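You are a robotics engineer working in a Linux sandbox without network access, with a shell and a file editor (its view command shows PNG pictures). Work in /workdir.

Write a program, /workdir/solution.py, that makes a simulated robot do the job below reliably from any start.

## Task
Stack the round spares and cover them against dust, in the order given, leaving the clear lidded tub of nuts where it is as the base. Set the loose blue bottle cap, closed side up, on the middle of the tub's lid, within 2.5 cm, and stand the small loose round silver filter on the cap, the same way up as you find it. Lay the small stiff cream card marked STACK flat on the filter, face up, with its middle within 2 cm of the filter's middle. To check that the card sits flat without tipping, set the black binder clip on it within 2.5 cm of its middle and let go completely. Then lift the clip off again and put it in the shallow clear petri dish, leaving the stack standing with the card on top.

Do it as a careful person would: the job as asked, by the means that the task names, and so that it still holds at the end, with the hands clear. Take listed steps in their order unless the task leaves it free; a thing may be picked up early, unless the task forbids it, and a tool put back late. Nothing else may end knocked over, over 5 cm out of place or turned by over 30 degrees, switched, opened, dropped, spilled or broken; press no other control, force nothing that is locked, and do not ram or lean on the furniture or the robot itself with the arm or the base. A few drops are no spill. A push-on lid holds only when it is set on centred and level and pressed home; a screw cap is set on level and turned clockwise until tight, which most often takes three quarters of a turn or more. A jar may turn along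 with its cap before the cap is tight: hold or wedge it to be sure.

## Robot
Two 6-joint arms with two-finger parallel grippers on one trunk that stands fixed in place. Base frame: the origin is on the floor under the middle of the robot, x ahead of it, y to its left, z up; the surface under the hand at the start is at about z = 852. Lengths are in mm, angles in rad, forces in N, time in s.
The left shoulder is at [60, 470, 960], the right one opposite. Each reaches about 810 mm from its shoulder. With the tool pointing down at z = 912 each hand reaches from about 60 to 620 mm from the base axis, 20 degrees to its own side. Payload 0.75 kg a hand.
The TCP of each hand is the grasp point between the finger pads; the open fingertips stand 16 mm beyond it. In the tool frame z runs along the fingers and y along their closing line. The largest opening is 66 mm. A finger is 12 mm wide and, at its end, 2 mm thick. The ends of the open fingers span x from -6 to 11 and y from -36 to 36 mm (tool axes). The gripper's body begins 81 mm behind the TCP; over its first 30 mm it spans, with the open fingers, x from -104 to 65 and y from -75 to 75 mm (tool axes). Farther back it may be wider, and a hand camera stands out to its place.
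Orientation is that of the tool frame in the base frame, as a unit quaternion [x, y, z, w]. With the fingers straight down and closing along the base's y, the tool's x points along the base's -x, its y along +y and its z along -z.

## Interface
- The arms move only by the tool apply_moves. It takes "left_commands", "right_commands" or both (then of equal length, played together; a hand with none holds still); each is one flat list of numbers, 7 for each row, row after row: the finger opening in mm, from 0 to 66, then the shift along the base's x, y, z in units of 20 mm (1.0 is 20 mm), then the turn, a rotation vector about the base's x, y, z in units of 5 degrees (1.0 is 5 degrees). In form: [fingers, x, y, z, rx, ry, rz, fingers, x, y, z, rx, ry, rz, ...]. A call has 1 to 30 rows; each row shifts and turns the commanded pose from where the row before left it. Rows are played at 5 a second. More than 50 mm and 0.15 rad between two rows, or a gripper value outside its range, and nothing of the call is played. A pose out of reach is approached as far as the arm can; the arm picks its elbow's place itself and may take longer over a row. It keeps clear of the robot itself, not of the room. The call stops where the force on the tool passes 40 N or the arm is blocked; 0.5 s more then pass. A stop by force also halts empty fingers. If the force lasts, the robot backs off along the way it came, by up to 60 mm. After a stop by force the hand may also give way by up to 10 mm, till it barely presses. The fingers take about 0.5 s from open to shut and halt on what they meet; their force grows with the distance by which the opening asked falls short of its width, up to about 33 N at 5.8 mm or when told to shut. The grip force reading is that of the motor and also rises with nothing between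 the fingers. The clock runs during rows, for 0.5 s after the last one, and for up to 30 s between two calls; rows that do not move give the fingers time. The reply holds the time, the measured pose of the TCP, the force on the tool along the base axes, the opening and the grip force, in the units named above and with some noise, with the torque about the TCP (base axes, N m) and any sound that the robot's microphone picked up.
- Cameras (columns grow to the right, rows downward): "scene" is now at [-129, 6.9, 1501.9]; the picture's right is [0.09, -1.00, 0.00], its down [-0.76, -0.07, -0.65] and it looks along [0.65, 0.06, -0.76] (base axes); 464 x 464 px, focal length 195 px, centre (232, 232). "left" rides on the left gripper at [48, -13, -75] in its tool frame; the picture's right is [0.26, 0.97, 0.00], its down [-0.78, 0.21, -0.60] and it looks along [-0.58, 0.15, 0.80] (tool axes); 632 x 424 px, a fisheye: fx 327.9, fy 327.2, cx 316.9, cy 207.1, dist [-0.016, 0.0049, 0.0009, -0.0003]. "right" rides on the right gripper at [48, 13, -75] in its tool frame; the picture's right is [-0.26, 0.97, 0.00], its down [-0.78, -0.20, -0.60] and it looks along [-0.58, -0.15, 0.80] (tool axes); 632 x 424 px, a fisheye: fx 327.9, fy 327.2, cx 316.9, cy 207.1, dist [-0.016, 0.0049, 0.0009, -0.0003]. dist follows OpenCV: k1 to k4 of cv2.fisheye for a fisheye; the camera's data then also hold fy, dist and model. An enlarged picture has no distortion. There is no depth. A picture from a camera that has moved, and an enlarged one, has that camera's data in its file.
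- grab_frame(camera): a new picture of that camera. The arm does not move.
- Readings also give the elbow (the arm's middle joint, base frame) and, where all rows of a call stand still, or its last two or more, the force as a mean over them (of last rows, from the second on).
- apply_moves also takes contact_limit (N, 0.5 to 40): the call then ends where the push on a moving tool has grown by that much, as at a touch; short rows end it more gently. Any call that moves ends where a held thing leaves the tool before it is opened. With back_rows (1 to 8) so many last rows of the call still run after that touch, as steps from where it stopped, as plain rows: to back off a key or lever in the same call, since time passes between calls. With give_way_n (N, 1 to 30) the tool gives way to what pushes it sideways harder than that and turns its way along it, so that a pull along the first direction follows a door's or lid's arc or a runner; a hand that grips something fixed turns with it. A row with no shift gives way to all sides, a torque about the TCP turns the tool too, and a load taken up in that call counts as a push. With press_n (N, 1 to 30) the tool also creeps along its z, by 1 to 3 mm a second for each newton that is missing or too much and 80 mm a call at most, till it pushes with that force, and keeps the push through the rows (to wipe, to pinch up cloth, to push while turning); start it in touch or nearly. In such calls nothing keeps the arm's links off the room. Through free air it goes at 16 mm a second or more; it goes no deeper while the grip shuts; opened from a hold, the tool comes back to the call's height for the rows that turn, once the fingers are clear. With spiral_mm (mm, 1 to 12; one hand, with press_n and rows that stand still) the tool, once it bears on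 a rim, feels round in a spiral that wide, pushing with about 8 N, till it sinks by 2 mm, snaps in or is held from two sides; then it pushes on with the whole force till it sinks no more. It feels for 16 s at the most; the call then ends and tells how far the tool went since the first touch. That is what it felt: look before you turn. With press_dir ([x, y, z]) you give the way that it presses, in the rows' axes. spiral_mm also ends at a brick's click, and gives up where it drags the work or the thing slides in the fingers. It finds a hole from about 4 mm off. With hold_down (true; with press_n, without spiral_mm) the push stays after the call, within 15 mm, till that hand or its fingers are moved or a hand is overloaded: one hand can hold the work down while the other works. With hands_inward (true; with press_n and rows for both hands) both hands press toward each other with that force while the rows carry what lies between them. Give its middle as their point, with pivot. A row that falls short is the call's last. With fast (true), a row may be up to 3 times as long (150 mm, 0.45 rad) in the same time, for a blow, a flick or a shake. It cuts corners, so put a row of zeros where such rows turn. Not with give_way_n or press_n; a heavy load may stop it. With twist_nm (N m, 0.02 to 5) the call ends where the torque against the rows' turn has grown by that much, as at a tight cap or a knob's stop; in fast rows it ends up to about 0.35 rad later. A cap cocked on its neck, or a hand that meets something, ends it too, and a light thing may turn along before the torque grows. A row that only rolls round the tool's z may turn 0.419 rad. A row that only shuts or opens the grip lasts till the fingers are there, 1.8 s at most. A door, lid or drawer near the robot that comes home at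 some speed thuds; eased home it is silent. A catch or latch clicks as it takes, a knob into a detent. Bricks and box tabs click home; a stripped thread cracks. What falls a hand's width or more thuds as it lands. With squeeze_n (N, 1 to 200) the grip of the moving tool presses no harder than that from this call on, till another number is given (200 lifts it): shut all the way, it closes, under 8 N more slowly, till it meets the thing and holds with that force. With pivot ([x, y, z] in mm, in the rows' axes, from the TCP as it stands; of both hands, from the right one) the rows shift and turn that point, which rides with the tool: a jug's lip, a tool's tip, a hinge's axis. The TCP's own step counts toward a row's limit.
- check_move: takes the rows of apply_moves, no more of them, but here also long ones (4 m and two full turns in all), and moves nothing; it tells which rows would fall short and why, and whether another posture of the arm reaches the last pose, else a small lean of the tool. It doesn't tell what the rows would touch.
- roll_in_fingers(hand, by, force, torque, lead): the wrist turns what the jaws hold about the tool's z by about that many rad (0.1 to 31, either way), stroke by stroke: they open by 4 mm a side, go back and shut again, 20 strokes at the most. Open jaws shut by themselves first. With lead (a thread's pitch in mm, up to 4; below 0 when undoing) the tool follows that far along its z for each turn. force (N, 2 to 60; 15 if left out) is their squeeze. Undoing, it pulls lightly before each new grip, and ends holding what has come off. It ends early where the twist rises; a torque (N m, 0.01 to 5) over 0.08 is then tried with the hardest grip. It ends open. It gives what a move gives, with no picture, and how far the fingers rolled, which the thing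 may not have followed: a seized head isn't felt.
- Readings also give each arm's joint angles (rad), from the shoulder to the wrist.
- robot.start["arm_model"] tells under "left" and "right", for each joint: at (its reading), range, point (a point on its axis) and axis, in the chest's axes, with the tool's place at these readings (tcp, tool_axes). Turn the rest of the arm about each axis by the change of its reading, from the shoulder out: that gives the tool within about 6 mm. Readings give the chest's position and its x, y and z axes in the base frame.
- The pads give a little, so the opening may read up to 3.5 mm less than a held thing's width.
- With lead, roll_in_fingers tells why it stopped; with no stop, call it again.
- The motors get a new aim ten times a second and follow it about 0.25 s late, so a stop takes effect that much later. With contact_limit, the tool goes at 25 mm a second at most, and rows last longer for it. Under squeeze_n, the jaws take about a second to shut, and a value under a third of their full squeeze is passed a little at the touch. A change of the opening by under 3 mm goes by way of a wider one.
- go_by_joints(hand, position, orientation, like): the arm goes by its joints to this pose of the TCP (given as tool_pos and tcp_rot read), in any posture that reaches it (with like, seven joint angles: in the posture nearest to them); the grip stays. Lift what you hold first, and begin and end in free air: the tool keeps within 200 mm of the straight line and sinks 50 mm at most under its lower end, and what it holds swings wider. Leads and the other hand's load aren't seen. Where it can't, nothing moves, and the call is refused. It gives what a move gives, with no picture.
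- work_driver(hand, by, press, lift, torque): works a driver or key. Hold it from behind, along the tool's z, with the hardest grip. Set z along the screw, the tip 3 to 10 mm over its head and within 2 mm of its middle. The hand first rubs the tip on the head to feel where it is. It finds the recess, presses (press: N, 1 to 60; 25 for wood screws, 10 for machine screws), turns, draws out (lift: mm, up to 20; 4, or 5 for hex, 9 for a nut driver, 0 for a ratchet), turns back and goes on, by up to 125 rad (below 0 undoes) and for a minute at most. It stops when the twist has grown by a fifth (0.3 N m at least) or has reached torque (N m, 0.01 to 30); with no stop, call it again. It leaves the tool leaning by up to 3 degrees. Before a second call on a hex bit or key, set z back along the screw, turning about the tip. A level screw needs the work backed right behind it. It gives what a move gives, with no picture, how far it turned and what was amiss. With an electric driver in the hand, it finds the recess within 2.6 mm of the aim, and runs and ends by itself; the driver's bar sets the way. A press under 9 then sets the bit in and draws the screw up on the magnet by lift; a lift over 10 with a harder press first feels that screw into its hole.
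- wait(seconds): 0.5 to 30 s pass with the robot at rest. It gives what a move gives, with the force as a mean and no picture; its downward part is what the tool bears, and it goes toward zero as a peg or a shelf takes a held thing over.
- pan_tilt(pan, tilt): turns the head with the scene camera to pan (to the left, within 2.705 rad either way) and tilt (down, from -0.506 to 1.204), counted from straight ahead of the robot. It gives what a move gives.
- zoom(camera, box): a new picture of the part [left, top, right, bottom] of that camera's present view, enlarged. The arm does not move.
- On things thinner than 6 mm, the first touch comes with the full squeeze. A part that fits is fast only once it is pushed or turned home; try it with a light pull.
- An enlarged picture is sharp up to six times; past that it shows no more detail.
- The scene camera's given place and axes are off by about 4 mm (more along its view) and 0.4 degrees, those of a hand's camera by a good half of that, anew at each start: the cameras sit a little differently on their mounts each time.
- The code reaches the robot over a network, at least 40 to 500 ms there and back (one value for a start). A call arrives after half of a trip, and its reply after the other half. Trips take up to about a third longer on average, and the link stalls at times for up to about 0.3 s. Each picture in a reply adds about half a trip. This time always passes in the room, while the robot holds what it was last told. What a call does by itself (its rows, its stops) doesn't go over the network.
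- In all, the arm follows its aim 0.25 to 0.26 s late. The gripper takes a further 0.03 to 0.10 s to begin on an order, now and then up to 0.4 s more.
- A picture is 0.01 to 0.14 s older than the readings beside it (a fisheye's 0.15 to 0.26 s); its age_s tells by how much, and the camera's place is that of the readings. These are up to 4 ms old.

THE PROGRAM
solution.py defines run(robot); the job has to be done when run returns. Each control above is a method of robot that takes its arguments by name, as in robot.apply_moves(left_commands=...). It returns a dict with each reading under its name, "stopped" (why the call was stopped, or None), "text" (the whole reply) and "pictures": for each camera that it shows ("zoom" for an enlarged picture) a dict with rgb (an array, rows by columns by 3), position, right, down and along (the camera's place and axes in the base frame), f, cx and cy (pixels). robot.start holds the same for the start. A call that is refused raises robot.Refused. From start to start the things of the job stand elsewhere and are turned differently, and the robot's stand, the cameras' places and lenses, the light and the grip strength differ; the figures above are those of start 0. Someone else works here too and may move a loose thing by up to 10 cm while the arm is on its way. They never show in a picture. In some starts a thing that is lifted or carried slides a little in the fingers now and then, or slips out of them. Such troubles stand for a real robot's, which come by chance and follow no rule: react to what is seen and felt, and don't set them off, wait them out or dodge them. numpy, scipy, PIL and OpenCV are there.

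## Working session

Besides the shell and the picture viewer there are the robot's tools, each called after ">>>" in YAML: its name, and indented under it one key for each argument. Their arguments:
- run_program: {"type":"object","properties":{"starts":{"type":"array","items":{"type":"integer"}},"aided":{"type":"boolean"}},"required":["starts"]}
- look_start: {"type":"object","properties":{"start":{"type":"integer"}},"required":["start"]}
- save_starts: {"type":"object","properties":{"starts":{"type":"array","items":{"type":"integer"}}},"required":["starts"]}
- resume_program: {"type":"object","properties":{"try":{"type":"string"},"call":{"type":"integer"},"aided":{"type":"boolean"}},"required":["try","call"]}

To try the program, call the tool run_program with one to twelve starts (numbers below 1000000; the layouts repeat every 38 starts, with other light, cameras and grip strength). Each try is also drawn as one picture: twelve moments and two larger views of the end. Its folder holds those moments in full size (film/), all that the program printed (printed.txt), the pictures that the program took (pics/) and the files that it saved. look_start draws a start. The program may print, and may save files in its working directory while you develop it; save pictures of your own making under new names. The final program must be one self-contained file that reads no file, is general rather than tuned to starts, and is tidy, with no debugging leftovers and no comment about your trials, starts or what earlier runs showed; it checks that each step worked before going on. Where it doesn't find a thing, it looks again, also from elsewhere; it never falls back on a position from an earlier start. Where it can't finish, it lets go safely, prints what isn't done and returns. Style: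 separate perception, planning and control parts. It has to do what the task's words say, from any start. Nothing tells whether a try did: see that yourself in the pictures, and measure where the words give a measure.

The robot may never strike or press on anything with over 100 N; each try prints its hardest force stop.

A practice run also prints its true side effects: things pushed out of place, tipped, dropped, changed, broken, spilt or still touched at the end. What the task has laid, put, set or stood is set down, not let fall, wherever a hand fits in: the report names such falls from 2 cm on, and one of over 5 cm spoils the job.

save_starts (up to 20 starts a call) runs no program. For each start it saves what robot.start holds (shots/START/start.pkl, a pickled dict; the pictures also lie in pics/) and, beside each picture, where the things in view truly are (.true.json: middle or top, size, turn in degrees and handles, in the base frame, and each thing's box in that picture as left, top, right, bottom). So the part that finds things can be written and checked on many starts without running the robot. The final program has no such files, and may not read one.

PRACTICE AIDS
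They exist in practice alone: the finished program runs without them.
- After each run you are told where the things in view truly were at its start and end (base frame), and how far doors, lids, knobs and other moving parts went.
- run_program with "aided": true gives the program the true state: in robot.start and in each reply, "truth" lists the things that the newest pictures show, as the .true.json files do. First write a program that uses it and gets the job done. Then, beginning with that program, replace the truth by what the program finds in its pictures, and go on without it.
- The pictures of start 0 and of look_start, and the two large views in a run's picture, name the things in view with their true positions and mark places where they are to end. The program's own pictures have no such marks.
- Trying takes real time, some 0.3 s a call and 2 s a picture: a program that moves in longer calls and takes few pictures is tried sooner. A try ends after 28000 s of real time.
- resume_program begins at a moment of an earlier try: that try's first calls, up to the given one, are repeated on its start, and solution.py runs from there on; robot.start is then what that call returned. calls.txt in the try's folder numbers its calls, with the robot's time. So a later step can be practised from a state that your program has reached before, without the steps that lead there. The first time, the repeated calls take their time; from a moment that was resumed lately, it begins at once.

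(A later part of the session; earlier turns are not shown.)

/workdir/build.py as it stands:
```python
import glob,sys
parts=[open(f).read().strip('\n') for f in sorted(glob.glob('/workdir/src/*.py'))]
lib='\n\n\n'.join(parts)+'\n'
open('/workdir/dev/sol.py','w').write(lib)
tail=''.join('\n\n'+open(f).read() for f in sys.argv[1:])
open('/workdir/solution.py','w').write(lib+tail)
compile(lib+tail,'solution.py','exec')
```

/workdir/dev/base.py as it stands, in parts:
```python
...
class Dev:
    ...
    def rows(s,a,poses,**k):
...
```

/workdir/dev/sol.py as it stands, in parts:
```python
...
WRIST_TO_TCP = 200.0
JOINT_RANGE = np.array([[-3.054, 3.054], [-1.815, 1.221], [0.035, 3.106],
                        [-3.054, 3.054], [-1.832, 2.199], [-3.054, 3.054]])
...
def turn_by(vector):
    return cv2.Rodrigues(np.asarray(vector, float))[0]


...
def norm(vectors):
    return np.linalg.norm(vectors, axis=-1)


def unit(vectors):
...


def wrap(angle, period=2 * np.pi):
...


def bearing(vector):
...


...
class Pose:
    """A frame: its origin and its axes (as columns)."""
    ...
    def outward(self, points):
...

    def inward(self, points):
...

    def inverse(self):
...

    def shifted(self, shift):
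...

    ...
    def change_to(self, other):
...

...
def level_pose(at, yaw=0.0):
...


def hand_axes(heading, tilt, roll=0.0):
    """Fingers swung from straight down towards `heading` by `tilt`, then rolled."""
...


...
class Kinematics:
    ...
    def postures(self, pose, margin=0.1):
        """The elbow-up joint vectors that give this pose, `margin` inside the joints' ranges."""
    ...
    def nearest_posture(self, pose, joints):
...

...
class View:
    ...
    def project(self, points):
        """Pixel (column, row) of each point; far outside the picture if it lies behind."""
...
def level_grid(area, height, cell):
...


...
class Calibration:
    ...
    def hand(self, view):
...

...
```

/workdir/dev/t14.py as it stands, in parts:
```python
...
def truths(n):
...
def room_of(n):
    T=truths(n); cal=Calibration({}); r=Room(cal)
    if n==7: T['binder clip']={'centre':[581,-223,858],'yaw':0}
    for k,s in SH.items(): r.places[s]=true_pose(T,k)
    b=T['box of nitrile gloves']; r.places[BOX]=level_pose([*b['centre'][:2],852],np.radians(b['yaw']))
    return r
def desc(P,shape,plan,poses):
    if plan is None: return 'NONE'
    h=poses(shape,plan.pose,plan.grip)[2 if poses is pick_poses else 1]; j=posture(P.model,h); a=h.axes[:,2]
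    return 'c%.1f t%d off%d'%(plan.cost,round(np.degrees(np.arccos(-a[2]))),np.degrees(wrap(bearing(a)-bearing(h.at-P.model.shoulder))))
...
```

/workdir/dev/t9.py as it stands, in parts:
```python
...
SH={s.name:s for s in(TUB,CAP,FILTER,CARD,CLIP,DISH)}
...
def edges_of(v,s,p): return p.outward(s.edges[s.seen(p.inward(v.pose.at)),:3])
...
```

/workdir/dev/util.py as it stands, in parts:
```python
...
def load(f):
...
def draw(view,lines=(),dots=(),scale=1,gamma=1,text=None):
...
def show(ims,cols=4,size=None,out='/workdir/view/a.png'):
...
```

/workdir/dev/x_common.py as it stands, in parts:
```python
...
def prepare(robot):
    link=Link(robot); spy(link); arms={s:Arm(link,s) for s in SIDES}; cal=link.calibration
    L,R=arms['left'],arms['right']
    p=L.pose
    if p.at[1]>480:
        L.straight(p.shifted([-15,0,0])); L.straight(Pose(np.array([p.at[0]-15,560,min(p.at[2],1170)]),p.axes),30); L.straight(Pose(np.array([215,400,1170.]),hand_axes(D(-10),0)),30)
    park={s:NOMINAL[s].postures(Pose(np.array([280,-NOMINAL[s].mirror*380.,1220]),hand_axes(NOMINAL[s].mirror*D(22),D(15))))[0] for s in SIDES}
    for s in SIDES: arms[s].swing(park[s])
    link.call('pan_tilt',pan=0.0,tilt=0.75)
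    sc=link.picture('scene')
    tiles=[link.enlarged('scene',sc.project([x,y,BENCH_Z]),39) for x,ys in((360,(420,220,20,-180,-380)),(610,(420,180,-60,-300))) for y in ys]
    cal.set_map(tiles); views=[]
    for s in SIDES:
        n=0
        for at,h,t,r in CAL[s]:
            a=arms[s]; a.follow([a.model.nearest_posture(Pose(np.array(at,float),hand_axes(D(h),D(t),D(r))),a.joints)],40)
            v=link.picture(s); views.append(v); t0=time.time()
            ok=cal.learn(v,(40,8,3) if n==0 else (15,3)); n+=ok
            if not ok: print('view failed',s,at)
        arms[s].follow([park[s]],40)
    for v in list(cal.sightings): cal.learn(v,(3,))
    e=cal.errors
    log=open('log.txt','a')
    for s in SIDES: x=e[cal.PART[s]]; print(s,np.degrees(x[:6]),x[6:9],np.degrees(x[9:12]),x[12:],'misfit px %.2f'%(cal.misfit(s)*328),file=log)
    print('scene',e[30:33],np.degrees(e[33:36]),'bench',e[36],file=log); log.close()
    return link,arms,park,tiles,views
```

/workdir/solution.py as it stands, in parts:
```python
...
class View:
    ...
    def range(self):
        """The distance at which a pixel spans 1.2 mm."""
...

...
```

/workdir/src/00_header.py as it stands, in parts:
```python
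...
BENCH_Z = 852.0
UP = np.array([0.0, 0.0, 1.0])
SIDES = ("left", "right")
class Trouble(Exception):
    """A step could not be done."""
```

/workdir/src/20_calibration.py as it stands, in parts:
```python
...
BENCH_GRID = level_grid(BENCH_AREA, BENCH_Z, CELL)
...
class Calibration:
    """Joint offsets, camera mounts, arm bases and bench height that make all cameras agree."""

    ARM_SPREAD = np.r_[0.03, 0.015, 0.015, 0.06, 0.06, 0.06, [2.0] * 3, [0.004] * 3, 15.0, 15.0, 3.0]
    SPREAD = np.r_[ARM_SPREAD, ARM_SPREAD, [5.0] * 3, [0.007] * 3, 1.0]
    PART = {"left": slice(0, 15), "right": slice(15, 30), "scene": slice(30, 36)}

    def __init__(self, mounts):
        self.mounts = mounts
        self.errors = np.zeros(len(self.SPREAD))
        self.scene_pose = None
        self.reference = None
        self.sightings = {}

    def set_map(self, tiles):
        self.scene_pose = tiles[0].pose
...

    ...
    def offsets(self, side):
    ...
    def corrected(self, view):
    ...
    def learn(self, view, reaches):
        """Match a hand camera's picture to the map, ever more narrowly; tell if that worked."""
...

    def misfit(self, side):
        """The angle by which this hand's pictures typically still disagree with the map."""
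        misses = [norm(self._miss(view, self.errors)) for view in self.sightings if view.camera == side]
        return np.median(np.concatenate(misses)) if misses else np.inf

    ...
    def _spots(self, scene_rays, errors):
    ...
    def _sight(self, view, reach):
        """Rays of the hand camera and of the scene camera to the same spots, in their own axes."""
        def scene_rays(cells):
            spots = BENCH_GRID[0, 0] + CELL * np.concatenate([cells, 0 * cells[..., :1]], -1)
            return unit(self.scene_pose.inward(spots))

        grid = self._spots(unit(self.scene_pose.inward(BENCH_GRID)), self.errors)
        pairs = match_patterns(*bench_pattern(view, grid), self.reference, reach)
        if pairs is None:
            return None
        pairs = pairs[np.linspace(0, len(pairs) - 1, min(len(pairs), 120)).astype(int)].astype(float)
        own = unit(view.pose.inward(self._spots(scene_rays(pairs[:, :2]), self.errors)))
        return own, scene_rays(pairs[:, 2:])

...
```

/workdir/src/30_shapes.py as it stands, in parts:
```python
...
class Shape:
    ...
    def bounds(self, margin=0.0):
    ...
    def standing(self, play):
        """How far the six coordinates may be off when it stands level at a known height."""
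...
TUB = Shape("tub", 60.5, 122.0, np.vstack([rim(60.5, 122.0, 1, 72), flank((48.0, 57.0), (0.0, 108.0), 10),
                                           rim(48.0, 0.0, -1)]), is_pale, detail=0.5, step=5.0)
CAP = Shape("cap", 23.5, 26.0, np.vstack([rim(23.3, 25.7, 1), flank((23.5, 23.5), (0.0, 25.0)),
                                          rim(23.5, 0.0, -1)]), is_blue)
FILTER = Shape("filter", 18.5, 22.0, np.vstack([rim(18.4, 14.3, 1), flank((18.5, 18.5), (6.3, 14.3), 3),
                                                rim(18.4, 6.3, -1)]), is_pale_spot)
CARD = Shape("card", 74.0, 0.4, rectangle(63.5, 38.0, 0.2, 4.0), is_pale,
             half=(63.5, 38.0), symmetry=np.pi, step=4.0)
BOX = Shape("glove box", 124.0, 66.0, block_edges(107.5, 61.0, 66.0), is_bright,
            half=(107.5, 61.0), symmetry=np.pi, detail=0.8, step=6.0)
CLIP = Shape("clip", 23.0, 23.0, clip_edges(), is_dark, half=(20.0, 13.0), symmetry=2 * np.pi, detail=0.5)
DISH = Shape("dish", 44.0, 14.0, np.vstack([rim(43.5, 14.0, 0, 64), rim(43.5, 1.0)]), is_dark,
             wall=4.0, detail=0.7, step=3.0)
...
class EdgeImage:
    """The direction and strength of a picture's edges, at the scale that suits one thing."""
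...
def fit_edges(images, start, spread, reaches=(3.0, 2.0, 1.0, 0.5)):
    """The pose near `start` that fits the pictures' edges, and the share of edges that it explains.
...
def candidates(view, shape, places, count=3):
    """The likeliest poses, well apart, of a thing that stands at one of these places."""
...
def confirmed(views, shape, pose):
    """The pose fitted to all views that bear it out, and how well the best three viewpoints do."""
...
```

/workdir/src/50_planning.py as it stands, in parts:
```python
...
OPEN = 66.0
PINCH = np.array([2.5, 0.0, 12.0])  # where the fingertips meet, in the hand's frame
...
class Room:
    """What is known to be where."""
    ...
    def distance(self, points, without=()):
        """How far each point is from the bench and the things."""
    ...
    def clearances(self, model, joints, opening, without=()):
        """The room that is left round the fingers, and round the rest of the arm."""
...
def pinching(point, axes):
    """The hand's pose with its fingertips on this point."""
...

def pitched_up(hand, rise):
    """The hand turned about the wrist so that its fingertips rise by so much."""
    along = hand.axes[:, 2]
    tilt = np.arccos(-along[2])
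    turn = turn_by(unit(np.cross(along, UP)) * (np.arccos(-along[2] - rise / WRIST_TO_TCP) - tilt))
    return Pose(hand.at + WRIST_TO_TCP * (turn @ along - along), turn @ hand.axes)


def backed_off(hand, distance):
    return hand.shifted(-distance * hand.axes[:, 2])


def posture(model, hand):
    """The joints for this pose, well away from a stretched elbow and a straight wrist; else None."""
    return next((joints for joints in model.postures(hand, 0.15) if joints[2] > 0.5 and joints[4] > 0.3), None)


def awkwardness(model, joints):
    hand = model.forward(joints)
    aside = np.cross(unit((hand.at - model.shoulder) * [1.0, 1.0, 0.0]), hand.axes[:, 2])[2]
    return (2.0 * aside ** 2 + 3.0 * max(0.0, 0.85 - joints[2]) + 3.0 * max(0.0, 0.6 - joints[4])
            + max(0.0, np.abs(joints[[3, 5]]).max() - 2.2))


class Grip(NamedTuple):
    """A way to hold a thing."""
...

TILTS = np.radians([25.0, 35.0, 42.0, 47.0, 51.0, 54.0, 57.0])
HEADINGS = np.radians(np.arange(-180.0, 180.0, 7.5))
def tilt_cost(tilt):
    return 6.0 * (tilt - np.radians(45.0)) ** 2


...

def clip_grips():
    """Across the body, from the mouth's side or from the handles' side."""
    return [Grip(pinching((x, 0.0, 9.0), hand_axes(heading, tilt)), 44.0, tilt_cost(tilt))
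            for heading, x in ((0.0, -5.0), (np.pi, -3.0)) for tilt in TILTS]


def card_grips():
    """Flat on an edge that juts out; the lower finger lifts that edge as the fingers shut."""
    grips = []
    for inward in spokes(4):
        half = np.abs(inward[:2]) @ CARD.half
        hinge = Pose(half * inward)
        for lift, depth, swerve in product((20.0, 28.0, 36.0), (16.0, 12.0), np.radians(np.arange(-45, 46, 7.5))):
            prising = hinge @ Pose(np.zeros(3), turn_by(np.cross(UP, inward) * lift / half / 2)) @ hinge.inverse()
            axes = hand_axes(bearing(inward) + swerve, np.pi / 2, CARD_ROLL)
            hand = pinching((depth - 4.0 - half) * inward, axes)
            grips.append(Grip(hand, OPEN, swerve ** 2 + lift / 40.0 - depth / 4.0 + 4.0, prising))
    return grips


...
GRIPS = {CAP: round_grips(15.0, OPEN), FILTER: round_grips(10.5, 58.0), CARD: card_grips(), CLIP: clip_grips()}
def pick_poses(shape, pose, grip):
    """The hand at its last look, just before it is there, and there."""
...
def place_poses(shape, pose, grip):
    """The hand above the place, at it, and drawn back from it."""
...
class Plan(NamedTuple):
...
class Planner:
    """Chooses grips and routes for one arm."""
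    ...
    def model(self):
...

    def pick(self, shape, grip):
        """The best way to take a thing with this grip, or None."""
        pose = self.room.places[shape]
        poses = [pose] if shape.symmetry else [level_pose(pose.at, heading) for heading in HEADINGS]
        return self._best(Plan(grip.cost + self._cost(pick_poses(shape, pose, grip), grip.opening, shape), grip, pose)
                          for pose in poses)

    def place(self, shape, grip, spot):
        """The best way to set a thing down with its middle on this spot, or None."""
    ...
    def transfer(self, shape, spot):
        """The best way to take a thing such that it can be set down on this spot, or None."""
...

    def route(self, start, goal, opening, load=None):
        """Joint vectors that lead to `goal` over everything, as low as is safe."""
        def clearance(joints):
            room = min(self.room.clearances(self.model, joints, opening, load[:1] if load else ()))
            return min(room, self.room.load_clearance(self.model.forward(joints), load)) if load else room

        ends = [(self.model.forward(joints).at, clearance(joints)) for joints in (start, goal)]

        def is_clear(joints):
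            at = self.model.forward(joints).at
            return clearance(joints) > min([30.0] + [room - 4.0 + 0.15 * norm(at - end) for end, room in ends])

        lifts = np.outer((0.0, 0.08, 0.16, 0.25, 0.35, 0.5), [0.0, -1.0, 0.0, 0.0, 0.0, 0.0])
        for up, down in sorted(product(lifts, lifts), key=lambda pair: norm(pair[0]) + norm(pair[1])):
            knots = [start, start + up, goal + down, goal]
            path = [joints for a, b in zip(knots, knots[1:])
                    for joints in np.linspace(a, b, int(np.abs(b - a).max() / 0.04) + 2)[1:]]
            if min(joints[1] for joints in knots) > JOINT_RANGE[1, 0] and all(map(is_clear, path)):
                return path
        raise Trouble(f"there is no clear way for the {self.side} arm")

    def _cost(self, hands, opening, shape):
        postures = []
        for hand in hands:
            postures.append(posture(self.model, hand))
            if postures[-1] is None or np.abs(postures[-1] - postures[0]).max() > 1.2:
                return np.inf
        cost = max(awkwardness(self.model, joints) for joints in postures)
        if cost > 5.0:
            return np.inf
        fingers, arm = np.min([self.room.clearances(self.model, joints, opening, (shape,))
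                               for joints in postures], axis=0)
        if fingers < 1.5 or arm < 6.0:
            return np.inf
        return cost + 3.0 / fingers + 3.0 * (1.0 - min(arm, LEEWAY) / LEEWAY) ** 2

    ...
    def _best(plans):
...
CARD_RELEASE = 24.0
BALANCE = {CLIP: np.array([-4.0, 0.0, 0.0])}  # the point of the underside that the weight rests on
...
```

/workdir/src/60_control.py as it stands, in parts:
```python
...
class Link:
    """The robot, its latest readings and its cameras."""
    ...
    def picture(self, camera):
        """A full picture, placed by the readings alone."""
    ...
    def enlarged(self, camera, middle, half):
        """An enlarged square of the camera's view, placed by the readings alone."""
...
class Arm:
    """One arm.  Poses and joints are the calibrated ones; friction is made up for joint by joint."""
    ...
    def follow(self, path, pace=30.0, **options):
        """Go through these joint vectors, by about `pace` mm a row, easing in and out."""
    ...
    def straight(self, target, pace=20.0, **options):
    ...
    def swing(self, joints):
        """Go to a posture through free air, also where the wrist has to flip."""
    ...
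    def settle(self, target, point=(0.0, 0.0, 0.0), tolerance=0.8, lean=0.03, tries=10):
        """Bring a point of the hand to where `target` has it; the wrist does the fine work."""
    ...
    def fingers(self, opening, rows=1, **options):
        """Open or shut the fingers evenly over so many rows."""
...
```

```bash
cd /workdir && python3 - <<'E'
p='src/50_planning.py'; s=open(p).read()
old=s[s.index('def pitched_up'):s.index('def backed_off')]
s=s.replace(old,'''def raised(hand, rise):
    """The hand with its fingertips so much higher: turned about the wrist, unless it points steeply down."""
    along = hand.axes[:, 2]
    tilt = np.arccos(-along[2])
    if tilt < 0.55:
        return hand.shifted(rise * UP)
    turn = turn_by(unit(np.cross(along, UP)) * (np.arccos(-along[2] - rise / WRIST_TO_TCP) - tilt))
    return Pose(hand.at + WRIST_TO_TCP * (turn @ along - along), turn @ hand.axes)


''').replace('pitched_up','raised')
s=s.replace('TILTS = np.radians([25.0, 35.0,','TILTS = np.radians([5.0, 15.0, 25.0, 35.0,')
s=s.replace('return 6.0 * (tilt - np.radians(45.0)) ** 2','return min(20.0 * (tilt - np.radians(47.0)) ** 2, 2.0)')
s=s.replace('''    def route(self''','''    def relay(self, shape, spots, taker, goal):
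        """How to bring a thing to one of these spots, so that `taker` can carry it from there to `goal`."""
        picks = sorted(filter(None, (self.pick(shape, grip) for grip in GRIPS[shape])), key=lambda plan: plan.cost)
        onward = [plan for plan in (taker.place(shape, grip, goal) for grip in GRIPS[shape] if grip.cost < 1.0) if plan]
        stops = []
        for spot, swerve, flip in product(spots, (-0.5, 0.0, 0.5), (0.0, np.pi)):
            pose = level_pose(spot, bearing(spot - taker.model.shoulder) + swerve + flip)
            cost = min((plan.cost + plan.grip.cost + taker.cost(pick_poses(shape, pose, plan.grip), plan.grip.opening, shape)
                        for plan in onward), default=np.inf)
            stops.append((cost, pose))
        stops = sorted((stop for stop in stops if np.isfinite(stop[0])), key=lambda stop: stop[0])[:40]
        return self._best(Plan(cost + pick.cost + self.cost(place_poses(shape, pose, pick.grip), pick.grip.opening, shape),
                               pick.grip, pose) for pick in picks[:5] for cost, pose in stops)

    def route(self''')
s=s.replace('self._cost(','self.cost(').replace('def _cost(','def cost(')
open(p,'w').write(s)
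E
python3 build.py
cat > dev/t15.py <<'E'
from t14 import *
rng=np.random.default_rng(0)
for n in [int(a) for a in sys.argv[1:]] or sorted(int(d) for d in os.listdir('/workdir/shots')):
    try: r=room_of(n)
    except KeyError as e: print(n,'no',e); continue
    P={s:Planner(r,s) for s in SIDES}; L=P['left']; t0=time.time()
    tub=r.places[TUB].at; spot=tub+122*UP; d=(L.model.shoulder-tub)*[1,1,0]; spot=spot+unit(d)*np.clip(norm(d)-690,0,14); out=[]
    for s in (CAP,FILTER,CARD):
        plan=L.transfer(s,spot); pl=plan and L.place(s,plan.grip,spot); out.append('%.1f'%plan.cost if plan else 'NONE')
        r.places[s]=pl.pose if pl else level_pose(spot); spot=spot+s.height*UP
    plan=L.transfer(CLIP,spot); out.append('direct '+desc(L,CLIP,plan,pick_poses))
    if plan is None or plan.cost>6:
        G=level_grid(((r.places[BOX].at[0]-110,r.places[BOX].at[0]+80),(-150,200)),852,30).reshape(-1,3)
        G=G[np.min([s.distance(p.inward(G)) for s,p in r.places.items() if s is not CLIP],0)>45]
        for s in SIDES:
            x=P[s].relay(CLIP,G,L,spot); out.append('%s: %s %s'%(s,desc(P[s],CLIP,x,place_poses),x and x.pose.at[:2]))
        x=min(filter(None,[P[s].relay(CLIP,G,L,spot) for s in SIDES]),key=lambda p:p.cost,default=None)
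        if x: r.places[CLIP]=x.pose; plan=L.transfer(CLIP,spot)
    if plan:
        r.places[CLIP]=L.place(CLIP,plan.grip,spot).pose; d=L.transfer(CLIP,r.places[DISH].at+4*UP); out.append('dish '+desc(L,CLIP,d,pick_poses))
    print(n,'%.0fs'%(time.time()-t0),*out)
E
cd dev && python3 t15.py
```

```text
0 2s 1.7 2.0 2.7 direct c3.2 t42 off36 dish c2.5 t42 off16
1 no 'box of nitrile gloves'
2 9s 1.5 2.1 3.3 direct NONE left: NONE None right: NONE None
3 no 'box of nitrile gloves'
4 2s 1.3 1.9 2.6 direct c3.4 t42 off-1 dish c2.4 t42 off3
5 2s 1.5 2.0 2.5 direct c3.4 t42 off-40 dish c2.5 t42 off20
6 9s 1.5 2.4 NONE direct NONE left: NONE None right: c8.0 t5 off40 [ 360. -150.] dish c2.9 t47 off2
7 no 'box of nitrile gloves'
8 no 'box of nitrile gloves'
9 9s 1.4 1.8 3.1 direct NONE left: NONE None right: c6.4 t5 off105 [420. -90.] dish c2.4 t42 off14
10 13s 1.4 1.8 2.5 direct NONE left: NONE None right: c6.5 t5 off20 [ 260. -150.] dish c2.6 t42 off-3
11 2s 1.5 1.8 2.6 direct c3.5 t42 off-3 dish c2.5 t47 off3
12 15s 1.4 2.0 3.0 direct NONE left: NONE None right: c6.4 t5 off21 [ 260. -150.] dish c2.4 t42 off16
13 11s 1.4 1.8 2.5 direct NONE left: NONE None right: c6.5 t5 off26 [ 290. -120.] dish c2.4 t47 off3
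14 13s 1.5 1.9 2.5 direct NONE left: NONE None right: c6.4 t5 off26 [ 290. -120.] dish c2.4 t42 off17
16 9s 1.4 2.3 2.5 direct NONE left: NONE None right: c7.6 t15 off21 [ 260. -150.] dish c2.7 t47 off4
17 1s 1.4 2.0 3.4 direct c4.1 t47 off12 dish c2.4 t42 off-20
18 no 'box of nitrile gloves'
19 11s 1.4 2.3 2.7 direct NONE left: NONE None right: c7.8 t5 off-68 [460. -90.] dish c2.8 t47 off6
20 12s 1.6 2.0 2.6 direct NONE left: NONE None right: c8.1 t15 off-101 [ 260. -150.] dish c2.4 t42 off-21
21 8s 1.7 2.7 2.7 direct NONE left: NONE None right: NONE None
23 2s 1.5 2.0 2.5 direct c3.2 t42 off33 dish c2.4 t42 off15
25 10s 1.6 2.1 2.8 direct NONE left: NONE None right: c6.8 t5 off30 [ 310. -120.] dish c2.7 t42 off22
26 no 'box of nitrile gloves'
27 9s 1.6 2.5 2.7 direct NONE left: NONE None right: c8.1 t15 off-69 [460. -90.] dish c2.9 t47 off2
28 2s 1.4 1.9 2.5 direct c3.0 t42 off31 dish c2.4 t42 off-2
29 11s 1.4 1.9 2.7 direct NONE left: NONE None right: c6.4 t5 off29 [ 310. -120.] dish c2.4 t42 off-7
30 14s 1.5 2.0 2.7 direct NONE left: NONE None right: NONE None
31 12s 1.5 2.0 2.4 direct NONE left: NONE None right: c7.0 t5 off43 [400. -60.] dish c2.5 t42 off18
33 10s 1.3 2.0 2.6 direct NONE left: NONE None right: c7.5 t15 off-71 [450. -60.] dish c2.5 t47 off-2
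34 2s 1.4 1.9 2.3 direct c3.6 t42 off-56 dish c2.3 t42 off10
35 14s 1.4 1.9 3.0 direct NONE left: NONE None right: c6.4 t5 off47 [ 410. -120.] dish c2.4 t42 off13
37 no 'box of nitrile gloves'
38 no 'box of nitrile gloves'
53 no 'box of nitrile gloves'
```

```bash
cd /workdir && python3 - <<'E'
p='src/50_planning.py'; s=open(p).read()
old=s[s.index('def clip_grips'):s.index('def card_grips')]
s=s.replace(old,'''def clip_grips():
    """Across the body, from the mouth's side or from the handles' side, square if that can be."""
    return [Grip(pinching((x, 0.0, 9.0), hand_axes(heading + swerve, tilt)), 44.0, tilt_cost(tilt) + 9.0 * abs(swerve))
            for heading, x in ((0.0, -5.0), (np.pi, -3.0)) for tilt in TILTS for swerve in (0.0, -0.17, 0.17, -0.35, 0.35)]


''')
open(p,'w').write(s)
p='dev/t14.py'; s=open(p).read()
s=s.replace("b=T['box of nitrile gloves']; r.places[BOX]=level_pose([*b['centre'][:2],852],np.radians(b['yaw']))","r.places[BOX]=r.places[CARD].shifted(np.array([0,-65,-66.]))")
open(p,'w').write(s)
E
python3 build.py; cd dev; cat > t16.py <<'E'
from t14 import *
n=int(sys.argv[1]); s={'card':CARD,'clip':CLIP}[sys.argv[2]]; r=room_of(n); P=Planner(r,sys.argv[3]); rows=[]
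for g in GRIPS[s]:
    H=pick_poses(s,r.places[s],g); J=[P.model.postures(h,.15) for h in H]
    if not all(J): continue
    J=[j[0] for j in J]; c=np.min([r.clearances(P.model,j,g.opening,(s,)) for j in J],0)
    a=H[2].axes[:,2]
    if c.min()>float(sys.argv[4]): rows.append('h%d t%d clr %s q3 %.2f q5 %s q4 %.1f cost %.1f'%(np.degrees(bearing(a)),np.degrees(np.arccos(-a[2])),c,min(j[2] for j in J),np.array([j[4] for j in J]),J[2][3],P.cost(H,g.opening,s)))
print(len(rows)); print('\n'.join(rows[:14]))
E
python3 t16.py 6 card left 1; python3 t16.py 2 clip right -10;  python3 t16.py 30 clip right -10; python3 t16.py 21 clip right 0
```

```text
11
h-67 t81 clr [10.97  4.17] q3 0.79 q5 [0.31 0.22 0.24] q4 2.2 cost inf
h-59 t82 clr [10.57  2.73] q3 0.82 q5 [-0.26 -0.12 -0.17] q4 -0.1 cost inf
h-52 t82 clr [10.26  1.13] q3 0.80 q5 [0.31 0.2  0.23] q4 -2.4 cost inf
h-59 t79 clr [ 7.37 13.83] q3 0.75 q5 [-0.14 -0.01 -0.05] q4 -0.2 cost inf
h-66 t78 clr [11.68 16.72] q3 0.75 q5 [ 0.23 -0.19  0.19] q4 1.7 cost inf
h-59 t79 clr [11.27 14.71] q3 0.78 q5 [-0.15  0.02 -0.07] q4 -0.2 cost inf
h-51 t80 clr [10.97 12.47] q3 0.77 q5 [0.24 0.16 0.18] q4 -2.0 cost inf
h-58 t75 clr [ 7.67 25.72] q3 0.68 q5 [-0.03  0.12  0.07] q4 -0.0 cost inf
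h-66 t75 clr [11.91 29.41] q3 0.68 q5 [-0.18  0.23  0.2 ] q4 1.1 cost inf
h-58 t75 clr [11.51 26.84] q3 0.72 q5 [-0.04  0.1   0.05] q4 0.0 cost inf
h-51 t77 clr [11.22 23.98] q3 0.71 q5 [0.19 0.19 0.18] q4 -1.4 cost inf
18
h-39 t4 clr [4.54 0.05] q3 0.59 q5 [1.67 1.49 1.45] q4 -0.1 cost inf
h-48 t4 clr [ 4.54 -3.89] q3 0.53 q5 [1.72 1.52 1.48] q4 -0.1 cost inf
h-29 t4 clr [4.54 8.04] q3 0.64 q5 [1.63 1.46 1.42] q4 -0.1 cost 2.4
h-59 t4 clr [ 4.54 -2.61] q3 0.45 q5 [1.77 1.55 1.51] q4 -0.1 cost inf
h-18 t4 clr [ 4.54 -0.38] q3 0.69 q5 [1.6  1.43 1.39] q4 -0.1 cost inf
h-39 t15 clr [ 3.71 -9.53] q3 0.67 q5 [1.62 1.45 1.42] q4 -0.3 cost inf
h-29 t15 clr [ 3.71 -5.61] q3 0.80 q5 [1.52 1.37 1.33] q4 -0.3 cost inf
h141 t4 clr [4.54 0.44] q3 0.47 q5 [1.75 1.54 1.5 ] q4 0.1 cost inf
h131 t4 clr [4.54 0.44] q3 0.54 q5 [1.7  1.51 1.47] q4 0.1 cost inf
h150 t4 clr [4.54 3.72] q3 0.38 q5 [1.81 1.57 1.53] q4 0.1 cost inf
h120 t4 clr [4.54 0.44] q3 0.61 q5 [1.66 1.48 1.44] q4 0.1 cost inf
h131 t15 clr [ 3.71 15.55] q3 0.54 q5 [1.71 1.52 1.48] q4 0.3 cost 2.0
h120 t15 clr [ 1.23 16.24] q3 0.72 q5 [1.58 1.42 1.39] q4 0.3 cost inf
h131 t25 clr [ 3.05 11.4 ] q3 0.52 q5 [1.74 1.54 1.51] q4 0.4 cost 2.9
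14
h-116 t4 clr [ 0.42 29.11] q3 0.96 q5 [1.59 1.42 1.38] q4 -0.0 cost inf
h-105 t4 clr [ 1.55 29.28] q3 0.98 q5 [1.58 1.41 1.37] q4 -0.0 cost 2.4
h-116 t15 clr [ 3.71 32.69] q3 0.46 q5 [1.98 1.7  1.67] q4 -0.1 cost inf
h-105 t15 clr [ 3.71 34.05] q3 0.55 q5 [1.92 1.67 1.63] q4 -0.1 cost 2.2
h54 t4 clr [-0.45 21.83] q3 1.26 q5 [1.3  1.16 1.12] q4 0.0 cost inf
h44 t4 clr [-4.39 21.83] q3 1.26 q5 [1.3  1.16 1.12] q4 0.0 cost inf
h63 t4 clr [ 3.34 21.83] q3 1.25 q5 [1.31 1.17 1.13] q4 0.0 cost 0.9
h33 t4 clr [-6.55 21.83] q3 1.26 q5 [1.3  1.16 1.12] q4 -0.0 cost inf
h74 t4 clr [ 3.34 21.83] q3 1.24 q5 [1.32 1.18 1.14] q4 0.1 cost 0.9
h54 t15 clr [-7.29  8.53] q3 1.52 q5 [1.02 0.89 0.85] q4 0.1 cost inf
h63 t15 clr [-2.81  8.53] q3 1.51 q5 [1.04 0.91 0.88] q4 0.1 cost inf
h74 t15 clr [1.23 8.53] q3 1.48 q5 [1.08 0.95 0.91] q4 0.2 cost inf
h63 t25 clr [-9.62 -6.38] q3 1.70 q5 [0.79 0.67 0.64] q4 0.3 cost inf
h74 t25 clr [-6.21 -6.38] q3 1.66 q5 [0.86 0.75 0.71] q4 0.4 cost inf
8
h-42 t25 clr [ 3.05 49.62] q3 0.62 q5 [1.5  1.38 1.34] q4 -0.4 cost 2.0
h-53 t35 clr [ 2.57 32.78] q3 0.51 q5 [1.58 1.46 1.46] q4 -0.6 cost 3.0
h-42 t35 clr [ 2.57 32.78] q3 0.86 q5 [1.33 1.24 1.25] q4 -0.6 cost 1.9
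h-53 t42 clr [ 2.35 20.35] q3 0.58 q5 [1.56 1.44 1.44] q4 -0.7 cost 3.1
h-42 t42 clr [ 2.35 20.35] q3 0.93 q5 [1.3  1.22 1.21] q4 -0.8 cost 2.2
h-53 t47 clr [ 2.25 11.26] q3 0.61 q5 [1.56 1.45 1.44] q4 -0.8 cost 3.8
h-42 t47 clr [ 2.25 11.26] q3 0.96 q5 [1.3  1.21 1.21] q4 -0.9 cost 3.0
h-42 t51 clr [2.21 3.92] q3 0.99 q5 [1.31 1.22 1.21] q4 -1.0 cost inf
```

```bash
cd /workdir && python3 - <<'E'
p='src/50_planning.py'; s=open(p).read()
old=s[s.index('def posture(model'):s.index('def awkwardness')]
s=s.replace(old,'')
s=s.replace('''    def pick(self, shape, grip):''','''    def posture(self, hand):
        """The joints for this pose, away from their stops, a stretched elbow and a straight wrist; else None."""
        for joints in self.model.postures(hand, 0.0):
            motors = joints - self.room.calibration.offsets(self.side)
            if (motors[2] > 0.5 and motors[4] > 0.2
                    and np.all(np.abs(motors - JOINT_RANGE.mean(1)) < np.ptp(JOINT_RANGE, axis=1) / 2 - 0.12)):
                return joints
        return None

    def pick(self, shape, grip):''')
s=s.replace('postures.append(posture(self.model, hand))','postures.append(self.posture(hand))')
s=s.replace('''        for lift, depth, swerve in product((20.0, 28.0, 36.0), (16.0, 12.0), np.radians(np.arange(-45, 46, 7.5))):''','''        for lift, depth, aside, swerve in product((20.0, 28.0, 36.0, 44.0), (16.0, 12.0), (0.0, -16.0, 16.0),
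                                                  np.radians(np.arange(-45.0, 46.0, 7.5))):''')
s=s.replace('''            hand = pinching((depth - 4.0 - half) * inward, axes)
            grips.append(Grip(hand, OPEN, swerve ** 2 + lift / 40.0 - depth / 4.0 + 4.0, prising))''','''            hand = pinching((depth - 4.0 - half) * inward + aside * np.cross(UP, inward), axes)
            cost = swerve ** 2 + lift / 40.0 + abs(aside) / 20.0 + (16.0 - depth) / 4.0
            grips.append(Grip(hand, OPEN, cost, prising))''')
open(p,'w').write(s)
p='src/20_calibration.py'; s=open(p).read()
s=s.replace('''        self.sightings = {}
''','''        self.sightings = {}
        self.matched = np.zeros(BENCH_GRID.shape[:2], np.float32)
''',1)
s=s.replace('''    def misfit(self, side):''','''    def bare_spots(self):
        """Spots round which the cameras have seen the bench's own pattern and nothing on it."""
        bare = cv2.boxFilter(self.matched, -1, (25, 25), normalize=False) >= 21
        return self._spots(unit(self.scene_pose.inward(BENCH_GRID[::15, ::15][bare[::15, ::15]])), self.errors)

    def misfit(self, side):''')
s=s.replace('''        pairs = pairs[np.linspace(0''','''        if reach < 5:
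            self.matched[tuple(pairs[:, :2].astype(int).T)] = 1.0
        pairs = pairs[np.linspace(0''')
s=s.replace("[2.0] * 3, [0.004] * 3, 15.0","[2.5] * 3, [0.004] * 3, 15.0")
open(p,'w').write(s)
p='dev/t14.py'; s=open(p).read(); s=s.replace('j=posture(P.model,h); ',''); open(p,'w').write(s)
E
cat > src/40_eyes.py <<'E'
# ======================================================================================
# Perception: looking for the things and measuring them
# ======================================================================================

SEARCH_AREA = ((220.0, 780.0), (-400.0, 520.0))
TILE_MIDDLES = [(x, y, BENCH_Z) for x, ys in ((360, (420, 220, 20, -180, -380)), (610, (420, 180, -60, -300)))
                for y in ys]
CONVINCING = {TUB: 0.38, CAP: 0.45, FILTER: 0.46, CARD: 0.4, BOX: 0.3, CLIP: 0.3, DISH: 0.27}


def search(shape, views, places, count=6):
    """The poses at which these pictures seem to show the thing, the best first."""
    distinct = []
    for fit in sorted((fit for view in views for fit in candidates(view, shape, places)), key=lambda fit: -fit.quality):
        if all(norm(fit.pose.at - other.at) > 8.0 or abs(wrap(fit.pose.yaw - other.yaw, shape.symmetry or 0.1)) > 0.3
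               for other in distinct):
            distinct.append(fit.pose)
    return sorted((confirmed(views, shape, pose) for pose in distinct[:count]), key=lambda fit: -fit.quality)


def places_round(middle, reach, step):
    places = level_grid([(value - reach, value + reach) for value in middle[:2]], middle[2], step).reshape(-1, 3)
    return places[norm(places - middle) < reach]


class Eyes:
    """Takes the pictures and measures things in them."""

    def __init__(self, link):
        self.link = link

    def tile(self, middle):
        return self.link.close_up("scene", np.array([middle], float))

    def tiles(self):
        return [self.tile(middle) for middle in TILE_MIDDLES]

    def close_up(self, camera, shape, pose):
        return self.link.close_up(camera, pose.outward(shape.bounds(10.0)))

    def measure(self, camera, shape, pose, spread, view=None):
        """The thing's pose, given that it is within `spread` of this one."""
        image = EdgeImage(view or self.close_up(camera, shape, pose), shape, pose.at)
        return fit_edges([image], pose, spread, (5.0, 3.0, 2.0, 1.0, 0.5))
E
cat > src/70_job.py <<'E'
# ======================================================================================
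# The job
# ======================================================================================

SURVEY_POSES = {  # place of the hand; its heading, tilt and roll in degrees
    "left": [((350, 270, 1090), (-35, 0, 0)), ((330, 330, 1060), (-10, 15, 45)), ((400, 180, 1070), (-65, 20, -40)),
             ((500, 300, 1080), (-25, 30, 0)), ((420, 40, 1100), (-35, 45, 60)), ((380, 60, 1090), (-80, 35, -50)),
             ((300, 200, 1060), (-50, 5, 0))],
    "right": [((320, -170, 1090), (50, 0, 0)), ((340, -80, 1070), (65, 15, 40)), ((330, -130, 1060), (25, 20, -45)),
              ((460, -230, 1110), (25, 5, 0)), ((420, -60, 1090), (50, 35, 0)), ((330, -20, 1080), (70, 25, -60))]}
PARKED = {"left": ((280, 380, 1220), (-22, 15, 0)), "right": ((280, -380, 1220), (22, 15, 0))}
WIDTH = {CAP: 47.0, FILTER: 37.0, CARD: 0.0, CLIP: 25.5}
SQUEEZE = 20.0


def hand_pose(at, degrees):
    return Pose(np.array(at, float), hand_axes(*np.radians(degrees)))


class Job:
    def __init__(self, robot):
        self.link = Link(robot)
        self.calibration = self.link.calibration
        self.room = Room(self.calibration)
        self.eyes = Eyes(self.link)
        self.arms = {side: Arm(self.link, side) for side in SIDES}
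        self.planners = {side: Planner(self.room, side) for side in SIDES}
        self.loads = dict.fromkeys(SIDES)

    def survey(self):
        left = self.arms["left"]
        start = left.pose
        if start.at[1] > 480.0:
            left.straight(start.shifted([-15.0, 0.0, 0.0]))
            left.straight(Pose(np.array([start.at[0] - 15.0, 560.0, min(start.at[2], 1170.0)]), start.axes), 30.0)
            left.straight(hand_pose((215, 400, 1170), (-10, 0, 0)), 30.0)
        for side, arm in self.arms.items():
            arm.swing(self.planners[side].posture(hand_pose(*PARKED[side])))
        self.link.call("pan_tilt", pan=0.0, tilt=0.75)
        wide = self.link.picture("scene")
        tiles = [self.link.enlarged("scene", wide.project(middle), 0.0) for middle in TILE_MIDDLES]
        self.calibration.set_map(tiles)
        views = []
        for side, arm in self.arms.items():
            matched = 0
            for pose in SURVEY_POSES[side]:
                arm.follow([arm.model.nearest_posture(hand_pose(*pose), arm.joints)], 40.0)
                views.append(self.link.picture(side))
                matched += self.calibration.learn(views[-1], (15, 3) if matched else (40, 8, 3))
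            arm.follow([self.planners[side].posture(hand_pose(*PARKED[side]))], 40.0)
        for view in list(self.calibration.sightings):
            self.calibration.learn(view, (3,))
        self.views = [self.calibration.corrected(view) for view in tiles + views]

    def find_all(self):
        for shape in (TUB, CAP, FILTER, DISH, CARD):
            level = self.room.bench + BOX.height * (shape is CARD)
            places = level_grid(SEARCH_AREA, level, shape.step).reshape(-1, 3)
            self.room.places[shape] = search(shape, self.views[:9], places)[0].pose
        below = self.room.places[CARD].at - BOX.height * UP
        self.room.places[BOX] = search(BOX, [self.eyes.tile(below)], places_round(below, 110.0, BOX.step))[0].pose

    def travel(self, side, hand):
        arm, planner = self.arms[side], self.planners[side]
        goal = planner.posture(hand)
        if goal is None:
            raise Trouble(f"{hand.at.round()} is out of the {side} hand's reach")
        arm.follow(planner.route(arm.joints, goal, arm.width, self.loads[side]), 30.0 if self.loads[side] else 40.0)

    def park(self, side):
        self.travel(side, hand_pose(*PARKED[side]))

    def take(self, side, shape, plan):
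        arm, grip, pose = self.arms[side], plan.grip, plan.pose
        arm.fingers(grip.opening)
        self.travel(side, pick_poses(shape, pose, grip)[0])
        for stage in (1, 2):
            fit = self.eyes.measure(side, shape, pose, shape.standing(3.0) + [0, 0, 1.5, 0, 0, 0])
            note('take', shape.name, stage, fit.quality, fit.pose.at - pose.at)
            pose = fit.pose
            hand = pick_poses(shape, pose, grip)[stage]
            if stage == 1:
                arm.straight(hand)
            note('settle', arm.settle(hand, PINCH))
        arm.fingers(0.0, 8 if shape is CARD else 3, squeeze_n=SQUEEZE)
        note('width', arm.width)
        del self.room.places[shape]
        self.loads[side] = (shape, grip.hand)
        arm.straight(raised(arm.pose, 30.0), 10.0)
        self.check_load(side)

    def check_load(self, side):
        shape, grip = self.loads[side]
        hand = self.arms[side].pose
        pose = hand @ grip.inverse()
        fit = self.eyes.measure(side, shape, pose, [2.5, 2.5, 2.5, 0.06, 0.06, 0.06 * (shape.symmetry > 0)])
        note('held', shape.name, fit.quality, pose.change_to(fit.pose) * [1, 1, 1, 57, 57, 57], self.arms[side].width)
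        self.loads[side] = (shape, fit.pose.inverse() @ hand)
        return fit.pose

    def set_down(self, side, pose, opening, support=None):
        arm, (shape, grip) = self.arms[side], self.loads[side]
        self.travel(side, raised(pose @ grip, 30.0))
        for rise in (10.0, 4.0, -0.7):
            self.check_load(side)
            target = pose
            if support:
                known = self.room.places[support]
                fit = self.eyes.measure(side, support, known, [3.0, 3.0, 2.0, 0.0, 0.0, 0.0])
                note('support', support.name, fit.quality, fit.pose.at - known.at)
                target = pose.shifted(fit.pose.at - known.at)
            grip = self.loads[side][1]
            note('settle', arm.settle(raised(target @ grip, rise), grip.inward(BALANCE.get(shape, np.zeros(3))), 0.6))
        probe(self, 'down', shape)
        arm.fingers(opening, squeeze_n=200)
        self.loads[side], self.room.places[shape] = None, pose
        arm.straight(place_poses(shape, arm.pose @ grip.inverse(), Grip(grip, opening))[2], 8.0)
        probe(self, 'released', shape)

    def move(self, shape, spot, support=None):
        planner = self.planners["left"]
        plan = planner.transfer(shape, spot)
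        self.take("left", shape, plan)
        place = planner.place(shape, plan.grip, spot)
        self.set_down("left", place.pose, CARD_RELEASE if shape is CARD else plan.grip.opening, support)

    def top_of(self, shape):
        fit = self.eyes.measure("scene", shape, self.room.places[shape], shape.standing(3.0))
        note('scene', shape.name, fit.quality, fit.pose.at - self.room.places[shape].at)
        self.room.places[shape] = fit.pose
        return fit.pose.at + shape.height * UP
E
cat > dev/x_spy.py <<'E'
import pickle, time, json
np.set_printoptions(suppress=True,linewidth=200,precision=2)
D=np.radians
LOG=open('log.txt','a'); STATE={'views':[],'n':0}
NAMES={'tub':'tub lid','cap':'cap','filter':'spare filter','card':'sample card','clip':'binder clip','dish':'weighing dish','glove box':'box of nitrile gloves'}
def note(*a):
    l=STATE.get('link')
    print('[%d t%.0f v%d]'%(STATE['n'],l.readings['t'] if l else 0,len(STATE['views'])-1),*[('%.2f'%x if isinstance(x,float) else x) for x in a],file=LOG,flush=True)
def conv(o):
    if isinstance(o,View): return {'__view':1,**{k:conv(v) for k,v in o.__dict__.items()}}
    if isinstance(o,Pose): return {'__pose':1,'at':o.at,'axes':o.axes}
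    if isinstance(o,(list,tuple)): return [conv(x) for x in o]
    if isinstance(o,dict): return {k:conv(v) for k,v in o.items()}
    return o
def dumpviews(name,obj): pickle.dump(conv(obj),open(name,'wb'))
def spy(job):
    link=job.link; STATE['link']=link
    link.truths={t['name']:t for t in link.robot.start.get('truth') or []}
    call=link.call
    def c(*a,**k):
        STATE['n']+=1
        r=call(*a,**k)
        for t in r.get('truth') or []: link.truths[t['name']]=t
        return r
    link.call=c
    close=job.eyes.close_up
    def cu(camera,shape,pose):
        v=close(camera,shape,pose)
        STATE['views'].append({'view':v,'shape':shape.name,'pose':pose,'truth':dict(link.truths),'hand':{s:a.pose for s,a in job.arms.items()},'n':STATE['n']}); return v
    job.eyes.close_up=cu
def true(job,shape):
    t=job.link.truths.get(NAMES[shape.name])
    return t and (t.get('centre') or t.get('top'),t['yaw'],t.get('tilt'),t.get('foot_top_z'))
def probe(job,what,shape):
    job.eyes.close_up('scene',shape,job.room.places.get(shape) or job.arms['left'].pose)
    note('TRUE',what,*[(s.name,true(job,s)) for s in {CAP:[CAP,TUB],FILTER:[FILTER,CAP],CARD:[CARD,FILTER],CLIP:[CLIP,CARD]}[shape]])
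def finish(job):
    dumpviews('views.pkl',{'looks':STATE['views'],'survey':getattr(job,'views',[]),'errors':job.calibration.errors,'mounts':job.calibration.mounts,'places':{s.name:p for s,p in job.room.places.items()}})
E
cat > dev/x3.py <<'E'
def run(robot):
    job=Job(robot); spy(job)
    try:
        job.survey(); job.find_all()
        note({s.name:(p.at,round(np.degrees(p.yaw))) for s,p in job.room.places.items()})
        t=true(job,CLIP); off=(job.room.places[CAP].at-true(job,CAP)[0])*[1,1,0]; note('offset',off)
        job.room.places[CLIP]=level_pose(np.r_[t[0][:2],job.room.bench]+off,D(t[1]-90)); job.top_of(CLIP)
        job.move(CAP,job.top_of(TUB)); job.park('left')
        job.move(FILTER,job.top_of(CAP),CAP); job.park('left')
        top=job.top_of(FILTER); job.top_of(CARD)
        job.move(CARD,top,FILTER); job.park('left'); job.top_of(CARD); probe(job,'parked',CARD)
        job.move(CLIP,top+0.4*UP); job.link.call('wait',seconds=3); probe(job,'waited',CLIP)
        job.move(CLIP,job.room.places[DISH].at+4*UP); job.park('left'); probe(job,'end',CARD)
    finally: finish(job)
E
python3 build.py dev/x_spy.py dev/x3.py
```

```text
(no output)
```

>>> run_program:
  starts: [0]
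  aided: true

```text
start 0: the program crashed; ended at 106 s after 55 calls; force stops 0; side effects: store bottle/cap is still touched; picture: runs/010_start0/film.png
truly, at the start (base frame, mm): cap middle [600.0, 250.0, 865.0], turned -90.0 degrees; tub lid middle [581.0, 148.0, 973.0], turned 81.0 degrees; spare filter middle [495.0, 333.0, 863.0], turned -175.0 degrees; sample card middle [420.0, -205.0, 918.0], turned -90.0 degrees; binder clip middle [483.0, -32.0, 858.0], turned 76.0 degrees; weighing dish top [333.0, 158.0, 856.0], turned -134.0 degrees; petri dish middle [333.0, 158.0, 859.0], turned -134.0 degrees; box of nitrile gloves middle [420.0, -270.0, 885.0], turned -90.0 degrees; clip jaw middle [483.0, -31.0, 864.0], turned to -0.0 degrees (shut 0.0, open 35.0); tub of tube nuts middle [581.0, 148.0, 911.0], turned 81.0 degrees; mains connector middle [554.0, -61.0, 860.0], turned 0.0 degrees; result slip middle [547.0, -290.0, 852.0], its own corners [[522.0, -210.0, 852.0], [522.0, -370.0, 852.0], [572.0, -370.0, 853.0], [572.0, -210.0, 852.0]], 100% lying open; tool drawer middle [443.0, 220.0, 719.0], slid to 0.0 (shut 0.0, open 360.0); pen middle [587.0, -300.0, 857.0], turned -90.0 degrees
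truly, at the end (base frame, mm): cap middle [611.0, 224.0, 894.0], turned -90.0 degrees; tub lid middle [581.0, 148.0, 973.0], turned 81.0 degrees; spare filter middle [495.0, 333.0, 863.0], turned -175.0 degrees; sample card middle [420.0, -205.0, 918.0], turned -90.0 degrees; binder clip middle [483.0, -32.0, 858.0], turned 76.0 degrees; weighing dish top [333.0, 158.0, 856.0], turned -134.0 degrees; tube nut middle [584.0, 167.0, 862.0], turned 81.0 degrees; tub of tube nuts middle [581.0, 148.0, 911.0], turned 81.0 degrees; tube nut middle [600.0, 151.0, 862.0], turned 173.0 degrees; tube nut middle [564.0, 156.0, 862.0], turned 104.0 degrees; tube nut middle [590.0, 131.0, 862.0], turned 150.0 degrees; tube nut middle [568.0, 134.0, 862.0], turned 127.0 degrees; vent sample canister middle [730.0, 442.0, 920.0], turned 90.0 degrees; tool drawer middle [443.0, 220.0, 719.0], slid to 0.0 (shut 0.0, open 360.0); sorbent tube middle [638.0, 518.0, 905.0], turned -90.0 degrees; petri dish middle [333.0, 158.0, 859.0], turned -134.0 degrees
truly, parts that move: clip jaw turns from 0 (shut) to 35 (open) degrees: -0 at the start, -0 to -0 on the way, -0 at the end; tool drawer slides from 0 (shut) to 360 (open) mm: 0 at the start, 0 to 0 on the way, 0 at the end; right lid latch turns from 0 (shut) to 90 (open) degrees: 90 at the start, 90 to 90 on the way, 90 at the end; left toolbox latch turns from 0 (shut) to 100 (open) degrees: -0 at the start, -0 to -0 on the way, -0 at the end; toolbox lid turns from 0 (shut) to 105 (open) degrees: -0 at the start, -0 to -0 on the way, -0 at the end
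Traceback (most recent call last):
  File "solution.py", line 1488, in run
    job.move(CAP,job.top_of(TUB)); job.park('left')
    ~~~~~~~~^^^^^^^^^^^^^^^^^^^^^
  File "solution.py", line 1432, in move
    self.set_down("left", place.pose, CARD_RELEASE if shape is CARD else plan.grip.opening, support)
    ~~~~~~~~~~~~~^^^^^^^^^^^^^^^^^^^^^^^^^^^^^^^^^^^^^^^^^^^^^^^^^^^^^^^^^^^^^^^^^^^^^^^^^^^^^^^^^^^
  File "solution.py", line 1410, in set_down
    self.travel(side, raised(pose @ grip, 30.0))
    ~~~~~~~~~~~^^^^^^^^^^^^^^^^^^^^^^^^^^^^^^^^^
  File "solution.py", line 1375, in travel
    arm.follow(planner.route(arm.joints, goal, arm.width, self.loads[side]), 30.0 if self.loads[side] else 40.0)
               ~~~~~~~~~~~~~^^^^^^^^^^^^^^^^^^^^^^^^^^^^^^^^^^^^^^^^^^^^^^^
  File "solution.py", line 1046, in route
    raise Trouble(f"there is no clear way for the {self.side} arm")
<run_path>.Trouble: there is no clear way for the left arm
```

```bash
cd /workdir && cat runs/010_start0/log.txt; wc -l solution.py; cat > dev/looks.py <<'E'
from t9 import *
SH['glove box']=BOX
d=load(sys.argv[1]+'/views.pkl'); L=d['looks']; idx=[int(a) for a in sys.argv[2:]] or range(len(L)); ims=[]
for i in idx:
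    l=L[i]; v=l['view']; s=SH[l['shape']]
    im=draw(v,dots=[edges_of(v,s,l['pose'])],gamma=.8)
    if v.hidden is not None: cv2.drawContours(im,cv2.findContours(v.hidden.astype(np.uint8),0,1)[0],-1,(0,255,0),1)
    im=cv2.resize(im,(380,380),interpolation=cv2.INTER_AREA); cv2.putText(im,'%d %s %s'%(i,v.camera,s.name),(3,14),0,.5,(255,255,0),1,cv2.LINE_AA); ims.append(im)
show(ims,4)
E
cd dev; python3 looks.py ../runs/010_start0
```

```text
[42 t70 v-1] {'tub': (array([578.56, 151.05, 851.55]), 0), 'cap': (array([598.55, 253.36, 851.55]), 0), 'filter': (array([493.82, 336.08, 851.55]), 0), 'dish': (array([333.04, 159.82, 851.55]), 0), 'card': (array([ 422.73, -202.4 ,  917.55]), 91), 'glove box': (array([ 381.11, -252.88,  851.55]), 90)}
[42 t70 v-1] offset [-1.45  3.36 -0.  ]
[43 t70 v0] scene clip 0.74 [2.11 0.46 0.  ]
[44 t70 v1] scene tub 0.70 [-0.07 -0.07  0.  ]
[47 t91 v2] take cap 1 0.64 [ 1.58  0.61 -0.93]
[50 t96 v2] settle 0.69
[51 t96 v3] take cap 2 0.40 [-0.3   0.15  0.22]
[52 t99 v3] settle 0.46
[53 t102 v3] width 45.80
[55 t105 v4] held cap 0.61 [ 0.3   0.08  0.41  1.41 -0.12  0.  ] 45.50
1494 solution.py
```

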